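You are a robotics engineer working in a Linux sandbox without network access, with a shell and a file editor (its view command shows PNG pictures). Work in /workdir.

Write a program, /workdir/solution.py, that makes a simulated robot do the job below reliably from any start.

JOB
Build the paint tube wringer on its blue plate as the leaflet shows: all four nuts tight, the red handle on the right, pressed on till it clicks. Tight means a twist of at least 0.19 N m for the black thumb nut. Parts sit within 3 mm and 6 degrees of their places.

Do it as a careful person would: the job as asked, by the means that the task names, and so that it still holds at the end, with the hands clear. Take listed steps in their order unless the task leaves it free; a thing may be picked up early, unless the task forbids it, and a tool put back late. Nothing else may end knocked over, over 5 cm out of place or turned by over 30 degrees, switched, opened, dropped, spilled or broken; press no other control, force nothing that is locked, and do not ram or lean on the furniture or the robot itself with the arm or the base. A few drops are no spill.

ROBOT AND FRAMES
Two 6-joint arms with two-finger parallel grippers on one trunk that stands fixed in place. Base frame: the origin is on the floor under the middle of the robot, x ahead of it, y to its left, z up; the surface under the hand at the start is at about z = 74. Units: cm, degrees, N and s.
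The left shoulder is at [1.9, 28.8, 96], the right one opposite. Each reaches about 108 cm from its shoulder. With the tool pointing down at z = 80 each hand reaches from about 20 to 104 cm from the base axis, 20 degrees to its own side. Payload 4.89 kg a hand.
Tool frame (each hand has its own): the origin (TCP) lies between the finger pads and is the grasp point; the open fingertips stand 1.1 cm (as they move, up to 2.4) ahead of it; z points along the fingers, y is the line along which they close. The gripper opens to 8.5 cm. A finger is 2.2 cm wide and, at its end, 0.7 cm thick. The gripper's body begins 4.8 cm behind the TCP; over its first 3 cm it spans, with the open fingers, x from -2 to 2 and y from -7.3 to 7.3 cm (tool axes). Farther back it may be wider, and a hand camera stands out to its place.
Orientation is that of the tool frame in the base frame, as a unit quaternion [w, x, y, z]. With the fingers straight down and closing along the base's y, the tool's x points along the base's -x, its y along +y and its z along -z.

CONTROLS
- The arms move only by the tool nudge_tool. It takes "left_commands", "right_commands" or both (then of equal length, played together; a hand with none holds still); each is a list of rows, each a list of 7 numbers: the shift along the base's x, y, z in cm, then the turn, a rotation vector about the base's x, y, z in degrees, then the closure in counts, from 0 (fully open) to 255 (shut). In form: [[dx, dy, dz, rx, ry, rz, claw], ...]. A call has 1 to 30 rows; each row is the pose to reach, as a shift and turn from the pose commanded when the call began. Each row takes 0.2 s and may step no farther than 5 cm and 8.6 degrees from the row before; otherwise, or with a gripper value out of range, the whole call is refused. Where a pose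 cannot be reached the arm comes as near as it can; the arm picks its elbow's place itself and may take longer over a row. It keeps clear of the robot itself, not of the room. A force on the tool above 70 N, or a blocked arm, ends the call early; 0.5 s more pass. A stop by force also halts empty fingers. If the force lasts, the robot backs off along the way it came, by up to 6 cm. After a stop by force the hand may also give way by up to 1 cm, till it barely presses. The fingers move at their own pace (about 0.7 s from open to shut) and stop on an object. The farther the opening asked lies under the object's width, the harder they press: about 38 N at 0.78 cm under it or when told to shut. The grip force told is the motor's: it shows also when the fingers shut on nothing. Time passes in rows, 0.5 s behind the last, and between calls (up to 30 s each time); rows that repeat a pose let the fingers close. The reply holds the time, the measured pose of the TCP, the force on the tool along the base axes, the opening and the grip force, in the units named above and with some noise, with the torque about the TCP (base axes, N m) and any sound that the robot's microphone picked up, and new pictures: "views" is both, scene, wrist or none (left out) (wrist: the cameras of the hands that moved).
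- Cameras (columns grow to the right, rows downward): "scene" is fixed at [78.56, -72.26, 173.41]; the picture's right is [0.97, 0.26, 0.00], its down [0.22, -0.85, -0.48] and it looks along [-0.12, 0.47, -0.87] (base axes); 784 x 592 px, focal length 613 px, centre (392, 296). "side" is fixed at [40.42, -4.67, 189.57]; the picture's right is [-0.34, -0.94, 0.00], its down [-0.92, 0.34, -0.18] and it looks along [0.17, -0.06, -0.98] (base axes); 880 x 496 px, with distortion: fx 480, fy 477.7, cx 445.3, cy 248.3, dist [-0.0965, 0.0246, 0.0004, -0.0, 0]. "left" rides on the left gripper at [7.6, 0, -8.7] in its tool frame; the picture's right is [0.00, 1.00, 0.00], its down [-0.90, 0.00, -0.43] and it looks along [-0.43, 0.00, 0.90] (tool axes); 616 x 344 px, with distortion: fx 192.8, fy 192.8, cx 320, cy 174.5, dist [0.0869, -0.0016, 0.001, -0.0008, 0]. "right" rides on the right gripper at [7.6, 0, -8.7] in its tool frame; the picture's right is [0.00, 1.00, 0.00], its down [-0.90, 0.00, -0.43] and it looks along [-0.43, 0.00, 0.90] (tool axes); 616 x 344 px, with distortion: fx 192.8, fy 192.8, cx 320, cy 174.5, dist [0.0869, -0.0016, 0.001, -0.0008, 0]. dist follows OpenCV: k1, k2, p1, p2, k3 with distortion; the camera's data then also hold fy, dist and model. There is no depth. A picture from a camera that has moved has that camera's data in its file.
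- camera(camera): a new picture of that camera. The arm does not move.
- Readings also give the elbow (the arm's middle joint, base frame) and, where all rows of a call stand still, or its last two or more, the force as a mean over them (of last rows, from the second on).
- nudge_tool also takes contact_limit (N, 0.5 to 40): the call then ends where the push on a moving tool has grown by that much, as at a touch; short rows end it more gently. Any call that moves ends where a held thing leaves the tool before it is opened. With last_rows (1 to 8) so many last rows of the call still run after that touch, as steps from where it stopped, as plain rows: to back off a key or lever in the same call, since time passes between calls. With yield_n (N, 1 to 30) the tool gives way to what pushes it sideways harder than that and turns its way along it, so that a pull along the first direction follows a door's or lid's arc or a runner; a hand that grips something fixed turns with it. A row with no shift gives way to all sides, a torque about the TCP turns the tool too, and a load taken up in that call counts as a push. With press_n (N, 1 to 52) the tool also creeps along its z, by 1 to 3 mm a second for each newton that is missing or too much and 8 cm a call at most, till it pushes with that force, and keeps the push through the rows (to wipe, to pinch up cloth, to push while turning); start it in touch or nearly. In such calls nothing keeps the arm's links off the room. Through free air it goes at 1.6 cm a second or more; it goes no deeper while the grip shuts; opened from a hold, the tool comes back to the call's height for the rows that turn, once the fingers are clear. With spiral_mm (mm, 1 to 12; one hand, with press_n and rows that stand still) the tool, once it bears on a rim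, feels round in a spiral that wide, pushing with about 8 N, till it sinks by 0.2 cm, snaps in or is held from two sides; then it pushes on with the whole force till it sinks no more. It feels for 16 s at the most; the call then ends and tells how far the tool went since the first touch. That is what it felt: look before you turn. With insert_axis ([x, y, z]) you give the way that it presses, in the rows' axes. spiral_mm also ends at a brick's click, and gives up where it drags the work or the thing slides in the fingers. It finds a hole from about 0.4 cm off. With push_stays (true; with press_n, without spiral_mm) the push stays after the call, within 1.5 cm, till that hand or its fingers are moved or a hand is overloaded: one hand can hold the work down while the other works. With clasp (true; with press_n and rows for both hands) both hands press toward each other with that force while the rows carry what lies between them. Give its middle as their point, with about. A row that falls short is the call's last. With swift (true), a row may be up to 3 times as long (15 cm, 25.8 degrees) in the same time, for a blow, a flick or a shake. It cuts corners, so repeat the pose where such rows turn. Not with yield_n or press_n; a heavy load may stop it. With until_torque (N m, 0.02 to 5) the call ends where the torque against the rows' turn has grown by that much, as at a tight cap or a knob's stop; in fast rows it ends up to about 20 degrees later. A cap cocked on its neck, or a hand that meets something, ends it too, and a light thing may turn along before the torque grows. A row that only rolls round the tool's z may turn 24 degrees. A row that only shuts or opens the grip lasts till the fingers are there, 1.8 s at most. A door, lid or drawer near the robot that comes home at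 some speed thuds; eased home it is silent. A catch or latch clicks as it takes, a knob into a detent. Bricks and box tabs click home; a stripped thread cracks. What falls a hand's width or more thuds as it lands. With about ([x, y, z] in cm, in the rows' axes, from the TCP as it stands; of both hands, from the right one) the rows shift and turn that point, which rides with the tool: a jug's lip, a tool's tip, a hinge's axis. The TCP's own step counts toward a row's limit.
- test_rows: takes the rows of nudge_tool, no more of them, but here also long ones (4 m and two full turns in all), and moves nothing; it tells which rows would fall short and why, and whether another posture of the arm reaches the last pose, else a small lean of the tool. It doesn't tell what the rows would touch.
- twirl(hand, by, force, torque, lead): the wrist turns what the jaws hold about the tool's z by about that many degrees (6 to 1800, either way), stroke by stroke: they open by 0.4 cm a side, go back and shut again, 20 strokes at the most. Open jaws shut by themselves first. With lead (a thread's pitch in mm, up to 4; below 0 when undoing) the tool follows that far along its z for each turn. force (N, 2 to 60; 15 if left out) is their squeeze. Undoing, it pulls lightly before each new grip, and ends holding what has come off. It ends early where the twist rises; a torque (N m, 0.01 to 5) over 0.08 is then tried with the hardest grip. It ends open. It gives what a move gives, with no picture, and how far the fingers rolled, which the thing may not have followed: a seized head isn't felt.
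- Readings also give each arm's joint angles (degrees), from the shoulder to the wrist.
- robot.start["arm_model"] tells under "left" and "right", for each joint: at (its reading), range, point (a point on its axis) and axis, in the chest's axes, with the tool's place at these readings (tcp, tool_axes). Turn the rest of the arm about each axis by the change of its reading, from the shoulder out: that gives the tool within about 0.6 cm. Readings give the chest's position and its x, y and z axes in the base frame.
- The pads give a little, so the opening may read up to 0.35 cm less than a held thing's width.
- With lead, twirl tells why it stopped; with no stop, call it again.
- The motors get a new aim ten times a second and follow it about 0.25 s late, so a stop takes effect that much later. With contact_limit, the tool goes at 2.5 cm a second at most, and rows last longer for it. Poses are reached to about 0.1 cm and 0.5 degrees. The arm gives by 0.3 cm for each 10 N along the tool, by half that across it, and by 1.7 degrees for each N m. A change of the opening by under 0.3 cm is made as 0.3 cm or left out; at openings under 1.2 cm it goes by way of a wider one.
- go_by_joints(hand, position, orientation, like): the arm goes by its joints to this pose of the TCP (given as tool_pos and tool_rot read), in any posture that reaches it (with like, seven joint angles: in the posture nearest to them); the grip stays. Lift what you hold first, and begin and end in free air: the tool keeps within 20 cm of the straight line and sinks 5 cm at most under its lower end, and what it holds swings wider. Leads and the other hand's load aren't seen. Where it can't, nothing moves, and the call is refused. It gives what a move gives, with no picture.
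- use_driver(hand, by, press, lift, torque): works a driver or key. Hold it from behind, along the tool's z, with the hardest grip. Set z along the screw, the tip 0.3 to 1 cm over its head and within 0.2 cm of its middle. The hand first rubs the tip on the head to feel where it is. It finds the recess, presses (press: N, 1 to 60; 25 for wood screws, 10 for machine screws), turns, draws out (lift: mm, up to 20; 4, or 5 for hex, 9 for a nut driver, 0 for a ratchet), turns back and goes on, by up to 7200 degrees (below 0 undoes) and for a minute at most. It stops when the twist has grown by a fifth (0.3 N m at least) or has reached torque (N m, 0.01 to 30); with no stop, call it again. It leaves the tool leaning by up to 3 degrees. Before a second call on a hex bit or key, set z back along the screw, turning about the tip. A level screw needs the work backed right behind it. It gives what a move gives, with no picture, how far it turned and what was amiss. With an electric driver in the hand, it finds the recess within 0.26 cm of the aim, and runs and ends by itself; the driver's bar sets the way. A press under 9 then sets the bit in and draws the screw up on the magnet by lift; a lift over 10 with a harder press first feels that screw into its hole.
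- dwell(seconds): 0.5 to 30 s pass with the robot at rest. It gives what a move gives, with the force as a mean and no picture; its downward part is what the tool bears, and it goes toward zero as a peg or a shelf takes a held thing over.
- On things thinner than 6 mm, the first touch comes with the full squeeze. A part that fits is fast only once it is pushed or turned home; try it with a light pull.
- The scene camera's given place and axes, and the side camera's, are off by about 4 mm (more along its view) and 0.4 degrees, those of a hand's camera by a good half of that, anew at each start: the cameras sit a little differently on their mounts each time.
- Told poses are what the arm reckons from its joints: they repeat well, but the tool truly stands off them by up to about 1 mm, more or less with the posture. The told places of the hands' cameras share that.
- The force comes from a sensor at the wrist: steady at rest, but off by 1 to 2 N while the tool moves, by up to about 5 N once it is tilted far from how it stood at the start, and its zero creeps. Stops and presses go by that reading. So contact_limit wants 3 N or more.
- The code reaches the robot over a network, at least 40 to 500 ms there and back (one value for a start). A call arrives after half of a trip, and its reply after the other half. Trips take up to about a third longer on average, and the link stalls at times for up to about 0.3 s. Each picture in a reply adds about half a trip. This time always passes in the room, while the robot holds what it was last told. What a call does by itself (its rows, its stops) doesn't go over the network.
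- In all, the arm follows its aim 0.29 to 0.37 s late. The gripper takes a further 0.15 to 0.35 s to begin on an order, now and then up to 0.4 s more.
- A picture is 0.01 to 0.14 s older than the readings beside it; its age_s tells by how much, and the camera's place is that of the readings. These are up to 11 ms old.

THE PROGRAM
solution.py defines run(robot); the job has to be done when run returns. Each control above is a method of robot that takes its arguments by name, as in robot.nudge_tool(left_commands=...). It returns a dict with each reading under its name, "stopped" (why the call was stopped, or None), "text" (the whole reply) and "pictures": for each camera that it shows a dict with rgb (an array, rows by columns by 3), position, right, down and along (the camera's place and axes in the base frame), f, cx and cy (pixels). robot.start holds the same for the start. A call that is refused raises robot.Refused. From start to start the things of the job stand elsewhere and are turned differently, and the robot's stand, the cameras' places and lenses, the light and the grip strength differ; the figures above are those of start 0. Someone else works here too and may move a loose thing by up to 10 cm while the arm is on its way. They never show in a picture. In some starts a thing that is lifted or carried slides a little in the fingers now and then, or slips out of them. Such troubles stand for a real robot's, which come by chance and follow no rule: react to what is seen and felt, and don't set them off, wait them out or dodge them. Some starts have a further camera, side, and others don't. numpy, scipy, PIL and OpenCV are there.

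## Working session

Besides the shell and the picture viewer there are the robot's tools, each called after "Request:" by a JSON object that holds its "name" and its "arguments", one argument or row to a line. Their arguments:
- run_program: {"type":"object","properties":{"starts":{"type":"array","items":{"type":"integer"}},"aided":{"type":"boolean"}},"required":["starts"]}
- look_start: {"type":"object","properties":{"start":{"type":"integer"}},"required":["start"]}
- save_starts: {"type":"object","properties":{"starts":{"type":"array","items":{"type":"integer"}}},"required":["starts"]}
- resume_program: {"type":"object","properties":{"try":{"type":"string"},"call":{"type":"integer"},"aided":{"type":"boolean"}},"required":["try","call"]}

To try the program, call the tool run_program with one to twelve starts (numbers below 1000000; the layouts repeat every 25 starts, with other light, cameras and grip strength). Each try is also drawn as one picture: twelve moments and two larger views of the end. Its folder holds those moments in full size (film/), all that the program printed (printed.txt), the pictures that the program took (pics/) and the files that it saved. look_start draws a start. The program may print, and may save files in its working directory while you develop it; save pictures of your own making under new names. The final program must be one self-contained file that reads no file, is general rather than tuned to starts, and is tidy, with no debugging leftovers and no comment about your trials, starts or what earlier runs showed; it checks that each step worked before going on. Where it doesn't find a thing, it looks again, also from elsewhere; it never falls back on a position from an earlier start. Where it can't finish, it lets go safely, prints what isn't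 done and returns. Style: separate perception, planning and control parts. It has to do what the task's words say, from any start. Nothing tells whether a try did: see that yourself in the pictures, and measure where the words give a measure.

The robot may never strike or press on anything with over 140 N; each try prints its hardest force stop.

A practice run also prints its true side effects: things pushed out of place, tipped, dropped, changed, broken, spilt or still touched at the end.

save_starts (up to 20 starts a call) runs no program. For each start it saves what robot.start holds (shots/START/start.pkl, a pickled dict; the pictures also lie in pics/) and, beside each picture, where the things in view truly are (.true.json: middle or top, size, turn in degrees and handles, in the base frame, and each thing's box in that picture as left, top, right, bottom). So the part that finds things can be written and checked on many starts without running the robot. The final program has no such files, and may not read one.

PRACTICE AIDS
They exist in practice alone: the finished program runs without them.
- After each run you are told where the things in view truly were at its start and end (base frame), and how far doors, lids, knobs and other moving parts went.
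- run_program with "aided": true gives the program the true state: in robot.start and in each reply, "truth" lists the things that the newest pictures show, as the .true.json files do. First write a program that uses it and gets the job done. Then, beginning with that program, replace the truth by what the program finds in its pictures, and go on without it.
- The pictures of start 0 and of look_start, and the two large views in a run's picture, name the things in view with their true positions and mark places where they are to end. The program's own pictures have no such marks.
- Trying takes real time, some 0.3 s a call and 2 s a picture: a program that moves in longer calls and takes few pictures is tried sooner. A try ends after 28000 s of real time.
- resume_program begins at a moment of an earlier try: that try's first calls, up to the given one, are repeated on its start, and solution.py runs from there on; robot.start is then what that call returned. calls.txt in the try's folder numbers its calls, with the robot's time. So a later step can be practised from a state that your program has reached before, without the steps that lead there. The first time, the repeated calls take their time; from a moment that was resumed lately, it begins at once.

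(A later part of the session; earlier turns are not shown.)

View /workdir/v/a.png

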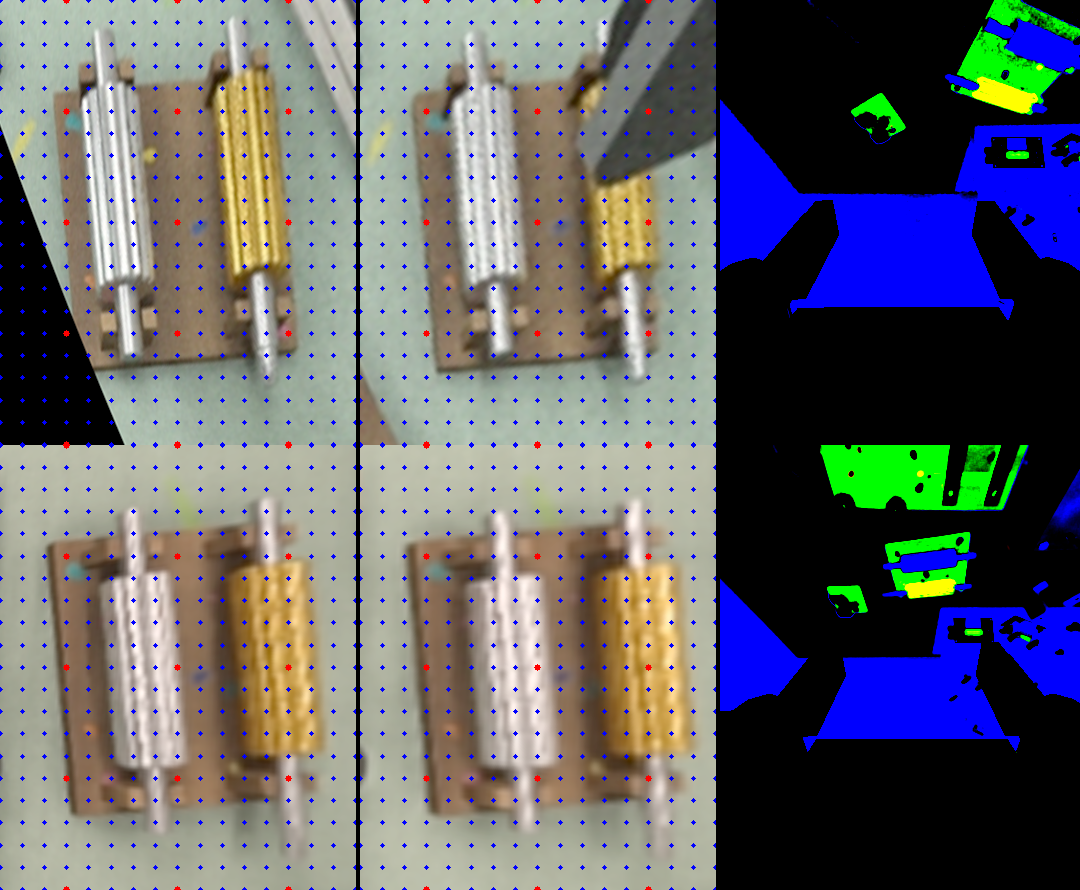

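```bash
cd /workdir && wc -l src/*.py dev/*.py && cat src/a_geometry.py
```

```text
   179 src/a_geometry.py
   229 src/b_parts.py
   394 src/c_perception.py
    64 src/d_planning.py
    81 src/e_control.py
     6 dev/build.py
    38 dev/cam.py
    34 dev/ctl.py
    89 dev/exp1.py
    21 dev/exp2.py
    20 dev/fit2.py
    18 dev/fit3.py
    47 dev/fit4.py
    29 dev/fit5.py
    20 dev/fitplate.py
    14 dev/mont.py
   947 dev/sol.py
    27 dev/t_survey.py
    46 dev/tools.py
    87 dev/vis0.py
  2390 total
import itertools
from dataclasses import dataclass, field
from functools import cached_property, lru_cache

import cv2
import numpy as np
from scipy.spatial import ConvexHull
from scipy.spatial.transform import Rotation


# ======================================================================================
# Geometry (cm, degrees; a pose is a 4 x 4 matrix)
# ======================================================================================

X, Y, Z = np.eye(3)


def pose(position=(0, 0, 0), rotation=np.eye(3)):
    matrix = np.eye(4)
    matrix[:3, :3], matrix[:3, 3] = rotation, position
    return matrix


def turn(vector):
    """Rotation matrix of a rotation vector in degrees."""
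    return cv2.Rodrigues(np.radians(np.asarray(vector, float)))[0]


def turn_vector(rotation):
    return Rotation.from_matrix(rotation).as_rotvec(degrees=True)


def turn_between(a, b):
    cosine = ((a[:3, :3] * b[:3, :3]).sum() - 1) / 2
    return np.degrees(np.arccos(np.clip(cosine, -1, 1)))


def swing(start, end):
    """The least rotation that takes one direction to another."""
    return turn(unit(np.cross(start, end)) * angle_between(start, end))


def inverse(matrix):
    return pose(-matrix[:3, :3].T @ matrix[:3, 3], matrix[:3, :3].T)


def apply(matrix, points):
    return np.asarray(points, float) @ matrix[:3, :3].T + matrix[:3, 3]


def shifted(matrix, shift):
    return pose(matrix[:3, 3] + shift, matrix[:3, :3])


def nudged(matrix, step):
    """The pose shifted by step[:3] and turned about its own origin by step[3:]."""
    return pose(matrix[:3, 3] + step[:3], turn(step[3:]) @ matrix[:3, :3])


def unit(vectors):
    vectors = np.asarray(vectors, float)
    return vectors / (np.linalg.norm(vectors, axis=-1, keepdims=True) + 1e-12)


def angle_between(a, b):
    return np.degrees(np.arccos(np.clip(unit(a) @ unit(b), -1, 1)))


def heading(direction):
    return np.degrees(np.arctan2(direction[1], direction[0]))


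def wrapped(angle, period=360):
    return (angle + period / 2) % period - period / 2


def box(x, y, z):
    """Corners of a box; a number stands for a range centred on zero."""
    ranges = [(-r / 2, r / 2) if np.isscalar(r) else r for r in (x, y, z)]
    return np.array(list(itertools.product(*ranges)), float)


def prism(outline, axis, low, high):
    """Corners of a convex outline drawn out along an axis (0, 1 or 2)."""
    return np.vstack([np.insert(np.array(outline, float), axis, level, 1) for level in (low, high)])


def circle(radius, centre=(0, 0), sides=24):
    angles = np.arange(sides) * 2 * np.pi / sides
    return radius * np.c_[np.cos(angles), np.sin(angles)] + centre


def cylinder(radius, axis, low, high, centre=(0, 0), sides=24):
    return prism(circle(radius, centre, sides), axis, low, high)


class Solid:
    """A union of convex pieces, with points sampled along the edges that a picture shows.

    holes are (centre, normal, radius) of circles that lie in the solid's faces.
    """

    SHARP = np.cos(np.radians(35))

    def __init__(self, pieces, holes=(), spacing=0.14):
        self.pieces = [np.asarray(piece, float) for piece in pieces]
        self.holes = [(np.array(c, float), np.array(n, float), r) for c, n, r in holes]
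        self.spacing = spacing
        self.hulls = [ConvexHull(piece) for piece in self.pieces]
        self.planes = [np.unique(hull.equations.round(7), axis=0) for hull in self.hulls]
        self.corners = np.vstack(self.pieces)
        self.radius = np.linalg.norm(self.corners, axis=1).max()

    @cached_property
    def edges(self):
        """Rows of point, tangent, the normals of the two faces, and whether it is sharp."""
        samples = np.vstack([self._edge_samples(hull, self.spacing) for hull in self.hulls])
        samples = samples[self._is_real_edge(samples)]
        return np.vstack([samples] + [self._hole_samples(*hole) for hole in self.holes])

    def _edge_samples(self, hull, spacing):
        samples = []
        for face, neighbours in enumerate(hull.neighbors):
            for corner, other in enumerate(neighbours):
                left, right = hull.equations[[face, other], :3]
                if other < face or left @ right > 0.9999:
                    continue
                a, b = hull.points[np.delete(hull.simplices[face], corner)]
                count = max(1, round(np.linalg.norm(b - a) / spacing))
                for share in (np.arange(count) + 0.5) / count:
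                    samples.append([*(a + share * (b - a)), *unit(b - a), *left, *right,
                                    left @ right < self.SHARP])
        return np.array(samples)

    def _is_real_edge(self, samples):
        """False where an edge is buried in another piece or runs through a flat face."""
        angles = (np.arange(24) + 0.5) * np.pi / 12
        u, v = samples[:, 6:9], np.cross(samples[:, 3:6], samples[:, 6:9])
        ring = samples[:, None, :3] + 0.01 * (
            np.cos(angles)[:, None] * u[:, None] + np.sin(angles)[:, None] * v[:, None])
        filled = (self.distance(ring) < 0).sum(1)
        return np.where(samples[:, 12] > 0, (abs(filled - 12) > 1) & (filled < 22), filled <= 12)

    @staticmethod
    def _hole_samples(centre, normal, radius):
        u = unit(np.cross(normal, (0.3, 0.5, 0.7)))
        spokes = circle(1, sides=20) @ np.array([u, np.cross(normal, u)])
        normals = np.tile(normal, (len(spokes), 1))
        return np.c_[centre + radius * spokes, np.cross(normal, spokes), normals, normals,
                     np.ones(len(spokes))]

    def placed(self, place):
        return [apply(place, piece) for piece in self.pieces]

    def distance(self, points):
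        """A lower bound of the distance to the solid; negative inside it."""
        return np.min([(points @ p[:, :3].T + p[:, 3]).max(-1) for p in self.planes], axis=0)

    def hides(self, points, eye, depth=0.012):
        """Which of the points the solid hides from the eye (all in the solid's frame)."""
        hidden = np.zeros(len(points), bool)
        for planes in self.planes:
            start = points @ planes[:, :3].T + planes[:, 3] + depth
            slope = (eye - points) @ planes[:, :3].T
            crossing = -start / np.where(abs(slope) < 1e-9, 1e-9, slope)
            enter = np.where(slope <= -1e-9, crossing, 0).max(1)
            leave = np.where(slope > -1e-9, crossing, 1).min(1)
            hidden |= np.maximum(enter, 0) < np.minimum(leave, 1)
        return hidden

    def visible_edges(self, eye):
        """Points and tangents of the edge samples that are seen from the eye."""
        points, tangents, left, right, sharp = np.split(self.edges, (3, 6, 9, 12), axis=1)
        sight = unit(eye - points)
        left, right = (sight * left).sum(1), (sight * right).sum(1)
        facing = np.where(sharp[:, 0] > 0, np.maximum(left, right) > 0.03, left * right < 0)
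        index = np.flatnonzero(facing)
        index = index[~self.hides(points[index], eye)]
        return points[index], tangents[index]
```

```bash
cd /workdir && cat src/b_parts.py
```

```text
# ======================================================================================
# The parts, the leaflet's steps and the gripper
#
# A part's frame has its origin in the part's middle and lies as in the finished wringer:
# x away from the robot, y along the rollers to the left, z up.
# ======================================================================================

TABLE = 74.0
SIDES = (-1, 1)
HALF_TURNS = [turn(180 * axis) for axis in (X, Y, Z)]

PLATE_TOP, STUD_TOP = 0.8, 9.5
ROLLER_X, STUD_SPREAD, CHEEK_Y = 1.0, 2.6, 5.3
STUDS = [(ROLLER_X + a * STUD_SPREAD, b * CHEEK_Y) for a in (1, -1) for b in (1, -1)]


def plate_solid(stud_foot):
    ramp = [(-5.56, 0.7), (-5.56, 0.85), (-1.59, 3.6), (-1.03, 3.6), (-1.03, 0.7)]
    bolts = [cylinder(0.533, 2, 0.7, 1.1, (4.9 * a, 7.9 * b), 6) for a in SIDES for b in SIDES]
    studs = [cylinder(0.3, 2, stud_foot, STUD_TOP, centre) for centre in STUDS]
    return Solid([box(11.97, 17.96, (0, PLATE_TOP)), prism(ramp, 1, -3.4, 3.4)] + bolts + studs,
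                 spacing=0.2)


def board_solid():
    rails = [box((1.2 * side, 2.0 * side), (0.9, 9.6), (0.7, 1.6)) for side in SIDES]
    return Solid([box(10.0, 20.8, (0, 0.8))] + rails, spacing=0.4)


def cradle_solid():
    forks = [box((1.8 * a, 3.8 * a), (4.9 * b, 5.7 * b), (0.7, 3.0)) for a in SIDES for b in SIDES]
    return Solid([box(9.6, 12.6, (0, 0.8))] + forks, spacing=0.4)


def stand_solid():
    return Solid([box(7.0, 6.0, (0, 0.8))], spacing=0.3)


def cheek_solid():
    posts = [box((1.02 * side, 3.8 * side), 1.6, 6.3) for side in SIDES]
    holes = [((STUD_SPREAD * a, 0, 3.15 * b), b * Z, 0.33) for a in SIDES for b in SIDES]
    return Solid(posts + [box(2.2, 1.6, (-3.15, -2.35))], holes)


def block_solid(height, groove_below, groove_above):
    core = (0.45 * groove_below - height / 2, height / 2 - 0.45 * groove_above)
    pieces = [box(1.1, 2.4, core)]
    for side in SIDES:
        pieces.append(box((0.5 * side, 0.97 * side), 2.4, height))
        pieces += [box((0.9 * side, 1.4 * side), (0.85 * end, 1.2 * end), height) for end in SIDES]
    return Solid(pieces, spacing=0.1)


def bar_solid():
    holes = [((STUD_SPREAD * a, 0, 0.5 * b), b * Z, 0.34) for a in SIDES for b in SIDES]
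    return Solid([box(7.6, 1.6, 1.0)], holes)


def roller_solid(splined):
    pieces = [cylinder(1.15, 1, -3.9, 3.9), cylinder(0.5, 1, -6.7, 6.7)]
    return Solid(pieces + [cylinder(0.42, 1, -8.4, -6.6)] * splined)


def nut_solid():
    head, boss = cylinder(1.2, 2, -0.23, 0.65, sides=48), cylinder(0.65, 2, -0.65, -0.2)
    return Solid([head, boss], [(0.65 * side * Z, side * Z, 0.28) for side in SIDES])


def handle_solid():
    """The mouth of its bore lies at y = 2.2."""
    hub = np.vstack([cylinder(0.9, 1, 0.5, 2.2), cylinder(0.4, 1, -0.4, 0.5)])
    wing = np.array([(0, -0.1), (1.48, 0.9), (2.88, 0.22), (2.87, -2.12), (1.28, -2.18),
                     (0, -1.18)])
    wings = [prism(wing * (side, 1), 2, -0.33, 0.33) for side in SIDES]
    return Solid([hub] + wings, [((0, 2.2, 0), Y, 0.42)], spacing=0.1)


@dataclass(eq=False)
class Site:
    """Where a part can be pinched: a point, the line of closing and the width there.

    On a round section the line may turn about `axis`.
    """

    point: tuple
    across: np.ndarray
    width: float
    axis: np.ndarray = None


@dataclass(eq=False)
class Kind:
    """A kind of thing. It goes into its seat by its first site, the fingertips `depth` below."""

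    name: str
    colour: str
    solid: Solid
    symmetries: list = ()
    sites: list = ()
    depth: float = 0.0
    count: int = 1
    stored_at: float = 0.0  # how high above the table it is kept

    @property
    def round_about(self):
        return self.sites[0].axis if self.sites else None

    def height(self, rotation):
        """How high its origin lies when it rests on a level surface, turned so."""
        return -(self.solid.corners @ rotation[2, :3]).min()

    @cached_property
    def rests(self):
        """The ways it can lie on a table, the upright one first."""
        rests = [np.eye(3)]
        for rest in (HALF_TURNS[1], turn(90 * X), turn(90 * Y), turn(-90 * X), turn(-90 * Y)):
            if self.height(rest) < min(3.3, 2.2 * self.height(rests[0])) and all(
                    self.tilt(rest, known[2]) > 1 for known in rests):
                rests.append(rest)
        return rests

    def alike(self, place):
        """The poses that look the same as this one."""
        return [place] + [place @ pose(rotation=symmetry) for symmetry in self.symmetries]

    def tilt(self, rotation, up=Z):
        """By how much a thing turned so leans from having its direction `up` upward."""
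        ups = [twin[2, :3] for twin in self.alike(pose(rotation=rotation[:3, :3]))]
        if self.round_about is None:
            return min(angle_between(now, up) for now in ups)
        wanted = angle_between(up, self.round_about)
        return min(abs(angle_between(now, self.round_about) - wanted) for now in ups)


def block_sites(height):
    return [Site((0, 0, 0), Y, 2.4), Site((0, 0, 0), X, 2.8), Site((0, 0, 0), Z, height)]


PLATE = Kind("plate", "blue", plate_solid(stud_foot=0.7))
PLATE_MARKS = plate_solid(stud_foot=7.6)  # below their threads the studs mirror the plate
BOARD = Kind("board", "wood", board_solid())
CRADLE = Kind("cradle", "wood", cradle_solid(), HALF_TURNS[2:])
STAND = Kind("stand", "wood", stand_solid(), HALF_TURNS[2:])
FIXTURES = [BOARD, CRADLE, STAND]

ROLLER_SITES = [Site((0, 0, 0), X, 2.3, Y)]
CHEEK = Kind("cheek", "grey", cheek_solid(), HALF_TURNS[2:],
             [Site((0, 0, 1.6), X, 7.6), Site((2.4, 0, 1.6), Y, 1.6), Site((-2.4, 0, 1.6), Y, 1.6)],
             depth=0.95, count=2)
BRONZE = Kind("bronze block", "yellow", block_solid(1.5, False, True), HALF_TURNS[2:],
              block_sites(1.5), depth=0.5, count=2)
SPACER = Kind("black spacer", "black", block_solid(2.5, True, True), HALF_TURNS,
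              block_sites(2.5), depth=-0.1, count=2)
WHITE = Kind("white block", "grey", block_solid(1.4, True, False), HALF_TURNS[2:],
             block_sites(1.4), depth=0.0, count=2)
SILVER = Kind("silver roller", "grey", roller_solid(False), HALF_TURNS[2:], ROLLER_SITES,
              depth=0.5, stored_at=1.55)
GOLD = Kind("gold roller", "yellow", roller_solid(True), [], ROLLER_SITES,
            depth=0.7, stored_at=1.55)
BAR = Kind("red bar", "red", bar_solid(), HALF_TURNS,
           [Site((0, 0, 0), X, 7.6), Site((0, 0, 0), Y, 1.6), Site((0, 0, 0), Z, 1.0)],
           depth=0.3, count=2, stored_at=1.6)
NUT = Kind("thumb nut", "black", nut_solid(), [], [Site((0, 0, 0.2), Y, 2.42, Z)],
           depth=0.45, count=4, stored_at=0.3)
HANDLE = Kind("red handle", "red", handle_solid(), HALF_TURNS[1:2],
              [Site((0, -0.9, 0), X, 5.78), Site((0, 2.1, 0), X, 1.8, Y)],
              depth=0.6, stored_at=0.85)
PARTS = [CHEEK, BRONZE, SILVER, SPACER, GOLD, WHITE, BAR, NUT, HANDLE]


@dataclass(eq=False)
class Thing:
    kind: Kind
    place: np.ndarray
    score: float = 1.0

    @property
    def position(self):
        return self.place[:3, 3]

    @property
    def shape(self):
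        return self.kind.solid, self.place

    def apart(self, point):
        return np.linalg.norm(self.position - point)


def leaflet_steps():
    """Each part and its seat in the plate's frame, in the leaflet's order."""
    def pair(kind, height):
        return [(kind, (ROLLER_X, side * CHEEK_Y, height)) for side in (1, -1)]

    return [*pair(CHEEK, 3.95), *pair(BRONZE, 2.35), (SILVER, (ROLLER_X, 0, 3.1)),
            *pair(SPACER, 4.35), (GOLD, (ROLLER_X, 0, 5.6)), *pair(WHITE, 6.3), *pair(BAR, 7.6),
            *[(NUT, (x, y, 8.75)) for x, y in STUDS], (HANDLE, (ROLLER_X, -9.0, 5.6))]


DOWN = np.diag([-1.0, 1.0, -1.0])
WIDEST = 8.5
CAMERA_MOUNT = pose((7.58, 0, -8.74), turn((0, -25.5, 0)) @ turn((0, 0, 90)))
WRIST = Solid([cylinder(4.3, 2, -29, -7.8, sides=8), box((3, 10), 7, (-12.5, -7.8))], spacing=1.2)


def tip_ahead(opening):
    """How far the fingertips stand ahead of the TCP."""
    return np.sqrt(5.7 ** 2 - (opening / 2 - 0.55) ** 2) - 3.29


@lru_cache
def finger_solid(opening):
    """The fingers with their links, and the palm, in the tool's frame."""
    tip = np.array([opening / 2, tip_ahead(opening)])
    knuckle, outer = circle(0.62, tip + (0.55, -5.15), 8), circle(0.62, tip + (2.55, -5.25), 8)
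    outlines = [(1.1, tip + [(0, 0), (0.7, 0), (0.75, -3.75), (0, -3.75)]),
                (0.7, tip + [(0.6, -0.2), (1.12, -0.65), (1.2, -5), (0.6, -5)]),
                (1.95, np.vstack([knuckle, circle(0.7, (1.1, -8.0), 8)])),
                (1.35, np.vstack([knuckle, outer, circle(0.8, (6.9, -8.4), 8)]))]
    pieces = [prism(outline * (side, 1), 0, -half, half)
              for half, outline in outlines for side in SIDES]
    return Solid(pieces + [box(4.0, 5.0, (-9, -5.1))], spacing=0.5)


def pad_solid(opening):
    tip = tip_ahead(opening)
    return Solid([box(2.2, (side * opening / 2, side * (opening / 2 + 0.6)), (tip - 3.75, tip))
                  for side in SIDES])
```

```bash
cd /workdir && cat src/c_perception.py
```

```text
# ======================================================================================
# Perception
# ======================================================================================

class View:
    """A picture with its camera; for a hand's camera also the tool's pose and opening."""

    def __init__(self, picture, camera, tool=None, opening=None):
        self.rgb, self.camera, self.tool, self.opening = picture["rgb"], camera, tool, opening
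        self.focal = np.array([picture["f"], picture.get("fy", picture["f"])])
        self.centre = np.array([picture["cx"], picture["cy"]])
        self.distortion = np.array(picture.get("dist", np.zeros(5)), float)
        self.size = np.array(self.rgb.shape[1::-1])

    @staticmethod
    def told_camera(picture):
        axes = np.column_stack([picture["right"], picture["down"], picture["along"]])
        return pose(picture["position"], Rotation.from_matrix(axes).as_matrix())

    @classmethod
    def from_hand(cls, picture, position, mount, opening):
        tool = pose(position, (cls.told_camera(picture) @ inverse(CAMERA_MOUNT))[:3, :3])
        return cls(picture, tool @ mount, tool, opening)

    @property
    def eye(self):
        return self.camera[:3, 3]

    def _distort(self, flat):
        k1, k2, p1, p2, k3 = self.distortion
        x, y = flat[..., 0], flat[..., 1]
        r2 = x * x + y * y
        gain = 1 + r2 * (k1 + r2 * (k2 + r2 * k3)) + 2 * p1 * y + 2 * p2 * x
        return np.stack([x * gain + p2 * r2, y * gain + p1 * r2], -1)

    def pixels(self, local):
        """Where points given in the camera's frame show."""
        flat = local[..., :2] / np.maximum(local[..., 2:], 0.01)
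        return self._distort(np.clip(flat, -2, 2)) * self.focal + self.centre

    def project(self, points):
        return self.pixels(apply(inverse(self.camera), points))

    def rays(self, pixels):
        flat = wanted = (np.asarray(pixels, float) - self.centre) / self.focal
        for _ in range(25):
            flat = flat + 0.7 * (wanted - self._distort(flat))
        return unit(np.insert(flat, 2, 1.0, axis=-1)) @ self.camera[:3, :3].T

    def at_height(self, pixels, height):
        rays = self.rays(pixels)
        return self.eye + rays * (height - self.eye[2]) / np.minimum(rays[..., 2:], -1e-3)

    def outline(self, pieces, margin=None):
        """A mask of the pixels that convex pieces cover, and the window that it stands for.

        The window is the whole picture or, with a margin, the pieces' surroundings.
        """
        pixels = self.project(np.vstack(pieces))
        low, high = np.zeros(2, int), self.size
        if margin is not None:
            low = np.clip(pixels.min(0).astype(int) - margin, 0, self.size - 1)
            high = np.clip(pixels.max(0).astype(int) + margin + 2, low + 1, self.size)
        mask = np.zeros((high - low)[::-1], np.uint8)
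        pixels = np.round((pixels - low) * 16).astype(np.int32)
        for piece in np.split(pixels, np.cumsum([len(piece) for piece in pieces[:-1]], dtype=int)):
            cv2.fillConvexPoly(mask, cv2.convexHull(piece), 1, shift=4)
        return mask, np.s_[low[1]:high[1], low[0]:high[0]]

    def scale(self, point):
        """Pixels per cm at a point."""
        return self.focal[0] / max((point - self.eye) @ self.camera[:3, 2], 1.0)

    @cached_property
    def smooth(self):
        return cv2.GaussianBlur(self.rgb.astype(np.float32), (0, 0), 0.6)

    @cached_property
    def gripper(self):
        """A mask of the pixels that the fingers cover."""
        if self.tool is None:
            return np.zeros(self.size[::-1], np.uint8)
        mask, _ = self.outline(finger_solid(round(self.opening, 1)).placed(self.tool))
        mask[-22:] = 1
        return cv2.dilate(mask, np.ones((5, 5), np.uint8))

    @cached_property
    def colours(self):
        """For each colour, how well each pixel has it (0 to 1), judged against the green table."""
        log = np.log(self.smooth + 6)
        red, blue, light = log[..., 0] - log[..., 1], log[..., 2] - log[..., 1], log.mean(-1)
        free = self.gripper == 0
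        table = free & (light > 4.2) & (abs(red + 0.12) < 0.17) & (abs(blue + 0.12) < 0.17)
        if table.sum() > 100:
            table &= red + blue < np.percentile((red + blue)[table], 5) + 0.06
            red, blue, light = (layer - np.median(layer[table]) for layer in (red, blue, light))
        plain = rise(red, 0.27, 0.2) * rise(red, -0.12, -0.05) * rise(abs(blue - 0.04), 0.22, 0.15)
        neutral = plain * rise(red + blue, 0.06, 0.12)
        maps = {
            "table": rise(np.hypot(red, blue), 0.07, 0.04) * rise(light, -0.9, -0.7),
            "grey": neutral * rise(light, -0.62, -0.45),
            "black": np.maximum(neutral * rise(light, -0.4, -0.55), plain * rise(light, -0.7, -0.9)),
            "yellow": rise(blue, -0.33, -0.48) * rise(red, 0.1, 0.18),
            "red": rise(red, 0.55, 0.75) * rise(blue, -0.45, -0.3),
            "wood": rise(red, 0.14, 0.22) * rise(blue, -0.06, -0.13),
            "blue": rise(blue - red, 0.12, 0.25),
        }
        return {name: (layer * free).astype(np.float32) for name, layer in maps.items()}

    def shows(self, pixels, margin=4):
        """Which of these places lie in the picture and beside the fingers."""
        inside = ((pixels >= margin) & (pixels < self.size - margin)).all(-1)
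        return inside & (sample(self.gripper, pixels, cv2.INTER_NEAREST) == 0)

    def nearest_edges(self, pixels, normals, reach):
        """For each pixel, the offset to the best edge along its normal, and its strength."""
        steps = np.arange(-reach - 1, reach + 1.01, 0.5)
        lines = pixels[:, None] + steps[:, None] * normals[:, None]
        along = normals[:, None, ::-1] * (1, -1)
        profile = sum(sample(self.smooth, lines + k * along, cv2.INTER_CUBIC) for k in (-1, 0, 1))
        slope = np.linalg.norm(profile[:, 2:] - profile[:, :-2], axis=-1) / 3
        before, here, after, steps = slope[:, :-2], slope[:, 1:-1], slope[:, 2:], steps[2:-2]
        peaks = (here >= before) & (here > after)
        merit = peaks * np.sqrt(here) * np.exp(-0.5 * (steps / (0.8 * reach)) ** 2)
        best = np.arange(len(pixels)), merit.argmax(1)
        bend = np.minimum(before[best] - 2 * here[best] + after[best], -1e-6)
        offsets = steps[best[1]] + np.clip(0.25 * (before[best] - after[best]) / bend, -0.5, 0.5)
        return offsets, here[best] * peaks[best]


def rise(values, start, end):
    return np.clip((values - start) / (end - start), 0, 1)


def sample(image, pixels, interpolation=cv2.INTER_LINEAR):
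    """The image's values at an array of pixels."""
    shape = pixels.shape[:-1] + image.shape[2:]
    if pixels.size == 0:
        return np.zeros(shape, image.dtype)
    grid = pixels.reshape(len(pixels), -1, 2).astype(np.float32)
    return cv2.remap(image, grid, None, interpolation).reshape(shape)


# ---- Fitting solids to the edges in pictures ----

FAINT_EDGE, CLEAR_EDGE = 5, 25


def seen_edges(view, solid, local, covers=()):
    """The solid's edge points that the view shows, with their pixels and normals there.

    local is the solid's pose in the camera's frame; covers are (solid, pose) that may hide it.
    """
    points, tangents = solid.visible_edges(inverse(local)[:3, 3])
    pixels = view.pixels(apply(local, points))
    along = unit(view.pixels(apply(local, points + 0.01 * tangents)) - pixels)
    shown = view.shows(pixels) | (covers is None)
    for other, place in covers or ():
        to_other = inverse(place) @ view.camera
        shown &= ~other.hides(apply(to_other @ local, points), to_other[:3, 3], depth=0.04)
    return points[shown], pixels[shown], along[shown, ::-1] * (1, -1)


def align(sightings, spread, reaches=(4, 2.5, 1.5, 1.5)):
    """The parameters that bring solids onto the edges in their pictures.

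    sightings(parameters) lists the arguments of seen_edges for each solid and view; spread
    tells how far from zero each parameter is expected to be.
    """
    spread = np.asarray(spread, float)
    value = np.zeros(len(spread))
    for reach in reaches:
        trials = [sightings(value + 1e-3 * step) for step in np.eye(len(spread))]
        rows = []
        for index, (view, solid, local, covers) in enumerate(sightings(value)):
            points, pixels, normals = seen_edges(view, solid, local, covers)
            if len(points):
                offsets, strength = view.nearest_edges(pixels, normals, reach)
                slopes = [((view.pixels(apply(trial[index][2], points)) - pixels) * normals).sum(1)
                          for trial in trials]
                weights = np.minimum(strength / CLEAR_EDGE, 1) * (strength > FAINT_EDGE)
                rows.append(np.c_[np.transpose(slopes) / 1e-3, offsets, weights])
        if not rows:
            break
        rows = np.vstack(rows)
        slopes, offsets, weights = rows[:, :-2], rows[:, -2], rows[:, -1]
        step = np.zeros(len(spread))
        for scale in np.geomspace(reach, 0.2 * reach, 8):
            trust = weights ** 2 / (1 + ((offsets - slopes @ step) / scale) ** 2)
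            step = np.linalg.solve(slopes.T * trust @ slopes + np.diag(spread ** -2),
                                   slopes.T * trust @ offsets - value / spread ** 2)
        value = value + step
    return value


def fit(views, solid, place, spread, covers=(), axes=np.eye(3), **options):
    """The solid's pose, refined; spread is given along and about the columns of axes."""
    def moved(step):
        return nudged(place, np.r_[axes @ step[:3], axes @ step[3:]])

    def sightings(step):
        return [(view, solid, inverse(view.camera) @ moved(step), covers) for view in views]

    return moved(align(sightings, np.maximum(spread, 1e-5), **options))


def edge_support(views, solid, place, covers=()):
    """The share of the solid's visible edges that lie on edges of the pictures."""
    hits = [np.zeros(0)]
    for view in views:
        points, pixels, normals = seen_edges(view, solid, inverse(view.camera) @ place, covers)
        if len(points):
            offsets, strength = view.nearest_edges(pixels, normals, 2)
            hits.append(np.exp(-0.5 * (offsets / 0.7) ** 2) * np.clip(strength / 12, 0, 1) ** 2)
    hits = np.concatenate(hits)
    return hits.sum() / max(len(hits), 40)


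def calibrate(views, plate, doubt):
    """The camera's place on its hand and the plate's pose, from views of the plate and the pads.

    doubt tells how far off the plate may be along x, y and z and in its turn.
    """
    def unpack(values):
        mount = CAMERA_MOUNT @ pose(values[:3], turn(values[3:6]))
        return mount, nudged(plate, np.r_[values[6:9], 0, 0, values[9]])

    def sightings(values):
        mount, place = unpack(values)
        return [(views[0], pads, inverse(mount), None)] + [
            (view, PLATE_MARKS, inverse(view.tool @ mount) @ place, ()) for view in views]

    pads = pad_solid(views[0].opening)
    return unpack(align(sightings, [0.3] * 3 + [0.4] * 3 + list(doubt), (6, 4, 3, 2, 1.5, 1.5)))


# ---- Finding things by colour and outline ----

def patches(kind, place):
    """The colours by which a thing is known, each with the convex pieces that show it."""
    pieces = kind.solid.placed(place)
    if kind is CHEEK:  # its sides mirror the table
        return [("grey", [np.c_[p[:, :2], np.full(len(p), p[:, 2].max())] for p in pieces])]
    if kind is GOLD:
        ends = [cylinder(0.42, 1, *span, sides=8) for span in ((-8.4, -4.1), (4.1, 6.7))]
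        return [("yellow", pieces[:1]), ("grey", [apply(place, end) for end in ends])]
    if kind is PLATE or kind in FIXTURES:
        return [(kind.colour, pieces[:1])]
    return [(kind.colour, pieces)]


def colour_match(view, kind, place, slide=0):
    """How well the view has the thing's colour within its outline and not around it (up to 1).

    The outline may slide by some cm; the thing's pose for the best match is given too.
    None stands for a thing that the view doesn't show.
    """
    scale = view.scale(place[:3, 3])
    ring, slide = int(np.clip(0.5 * scale, 2, 6)), int(slide * scale)
    total = area = shown = 0
    for colour, pieces in patches(kind, place):
        inside, window = view.outline(pieces, ring + slide)
        if min(inside.shape) < 3:
            return None, place
        kernel = 2 * inside.astype(np.float32) - cv2.dilate(inside, np.ones((2 * ring + 1,) * 2))
        layer = cv2.copyMakeBorder(view.colours[colour][window], *[slide] * 4, cv2.BORDER_CONSTANT)
        total = total + cv2.matchTemplate(layer, kernel, cv2.TM_CCORR)
        area += inside.sum()
        shown += (inside > view.gripper[window]).sum()
    framed = abs(view.project(apply(place, kind.solid.corners)) / view.size - 0.5).max(1) < 0.5
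    if shown < 0.8 * area or area < 12 or framed.mean() < 0.85:
        return None, place
    if slide:
        row, column = np.unravel_index(total.argmax(), total.shape)
        middle = np.vstack(patches(kind, place)[0][1]).mean(0)
        moved = view.at_height(view.project(middle) + (column - slide, row - slide), middle[2])
        place = shifted(place, moved - middle)
    return total.max() / shown, place


def blobs(view, kind, place):
    """Where the kind's colour shows in blobs that could be a thing lying as at place."""
    pieces = patches(kind, place)[0][1]
    middle = np.vstack(pieces).mean(0)
    size = cv2.contourArea(cv2.convexHull(np.vstack(pieces)[:, :2].astype(np.float32)))
    mask = (view.colours[kind.colour] > 0.5).astype(np.uint8)
    _, _, stats, centres = cv2.connectedComponentsWithStats(mask)
    keep = np.flatnonzero(stats[1:, cv2.CC_STAT_AREA] >= 10) + 1
    points = view.at_height(centres[keep], middle[2])
    for point, area in zip(points, stats[keep, cv2.CC_STAT_AREA]):
        if in_work_area(point) and 0.15 < area / view.scale(point) ** 2 / size < 6:
            yield point


def in_work_area(point):
    return 35 < point[0] < 120 and -85 < point[1] < 55


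def guesses(view, kind, rests, levels, wanted):
    """Rough poses of things of a kind in one view, at places that `wanted` accepts."""
    half_turn = any(np.allclose(symmetry, HALF_TURNS[2]) for symmetry in kind.symmetries)
    step = np.clip(40 / kind.solid.radius, 6, 15)
    found = []
    for rest, level in itertools.product(rests, levels):
        lying = pose((0, 0, level + kind.height(rest)), rest)
        yaws = np.arange(0, 180 if half_turn and abs(rest[2, 2]) > 0.9 else 360, step)
        if kind is NUT and abs(rest[2, 2]) > 0.9:
            yaws = [0]
        for point in filter(wanted, blobs(view, kind, lying)):
            slide = 3.0 if kind is CHEEK else 0.4 + 0.25 * kind.solid.radius
            tries = [colour_match(view, kind, pose((*point[:2], 0), turn(yaw * Z)) @ lying, slide)
                     for yaw in yaws]
            scores = np.array([score or 0 for score, _ in tries])
            peaks = (scores >= np.roll(scores, 1)) & (scores >= np.roll(scores, -1))
            for index in sorted(np.flatnonzero(peaks), key=lambda i: -scores[i])[:4]:
                if scores[index] > max(0.3, scores.max() - 0.12):
                    found.append(Thing(kind, tries[index][1], scores[index]))
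    return found


def rate(views, thing, covers=()):
    """How well the views bear the thing out, by colour and by edges (up to 1)."""
    matches = [colour_match(view, thing.kind, thing.place)[0] for view in views]
    shown = [view for view, match in zip(views, matches) if match is not None]
    if not shown:
        return 0.0
    colour = np.mean([max(match, 0) for match in matches if match is not None])
    return np.sqrt(colour * edge_support(shown, edge_solid(thing.kind), thing.place, covers))


def edge_solid(kind):
    return PLATE_MARKS if kind is PLATE else kind.solid


def best_views(views, thing, count=3):
    shown = [view for view in views if colour_match(view, thing.kind, thing.place)[0] is not None]
    return sorted(shown, key=lambda view: thing.apart(view.eye))[:count]


def at_best_height(views, thing, eye, span):
    """The thing, moved along the line of sight from the eye to where all views agree."""
    def agreement(place):
        return sum(colour_match(view, thing.kind, place)[0] or 0 for view in views)

    sight = (thing.position - eye) / (thing.position - eye)[2]
    rises = sorted(np.arange(-span, span + 0.01, 0.3), key=abs)
    return Thing(thing.kind, max((shifted(thing.place, k * sight) for k in rises), key=agreement))


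def alike(a, b, distance, angle):
    """Whether two things lie so nearly the same way."""
    if a.kind is not b.kind or a.apart(b.position) > distance:
        return False
    axis = a.kind.round_about
    return any(angle > (turn_between(twin, b.place) if axis is None else
                        angle_between(twin[:3, :3] @ axis, b.place[:3, :3] @ axis))
               for twin in a.kind.alike(a.place))


def overlap(a, b):
    """Whether two things would fill the same space."""
    if a.apart(b.position) > a.kind.solid.radius + b.kind.solid.radius:
        return False
    for one, other in ((a, b), (b, a)):
        points = np.vstack([one.kind.solid.edges[::5, :3] * share for share in (0.3, 0.8)])
        if other.kind.solid.distance(apply(inverse(other.place) @ one.place, points)).min() < -0.1:
            return True
    return False


def spot(views, kinds, table, wanted=in_work_area):
    """The upright things of these kinds that the views show, the surest first."""
    rough = [(guess, view) for kind in kinds for view in views
             for guess in guesses(view, kind, kind.rests[:1], [table + kind.stored_at], wanted)]
    tried, found = [], []
    for guess, view in sorted(rough, key=lambda pair: pair[0].apart(pair[1].eye)):
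        if any(alike(guess, other, 0.7, 20) for other in tried + found):
            continue
        tried.append(guess)
        kind, near = guess.kind, best_views(views, guess) or [view]
        loose = 0.4 if kind is NUT else 0.05
        if kind is NUT:
            guess = at_best_height(near, guess, view.eye, 0.6)
        thing = Thing(kind, fit(near, edge_solid(kind), guess.place, [0.5, 0.5, loose, 0, 0, 8],
                                reaches=(3, 2, 1.5)))
        thing.score = rate(near, thing)
        found.append(thing)
    surest = []
    for thing in sorted(found, key=lambda thing: -thing.score):
        if thing.score > 0.25 and not any(overlap(thing, other) for other in surest):
            surest.append(thing)
    return surest
```

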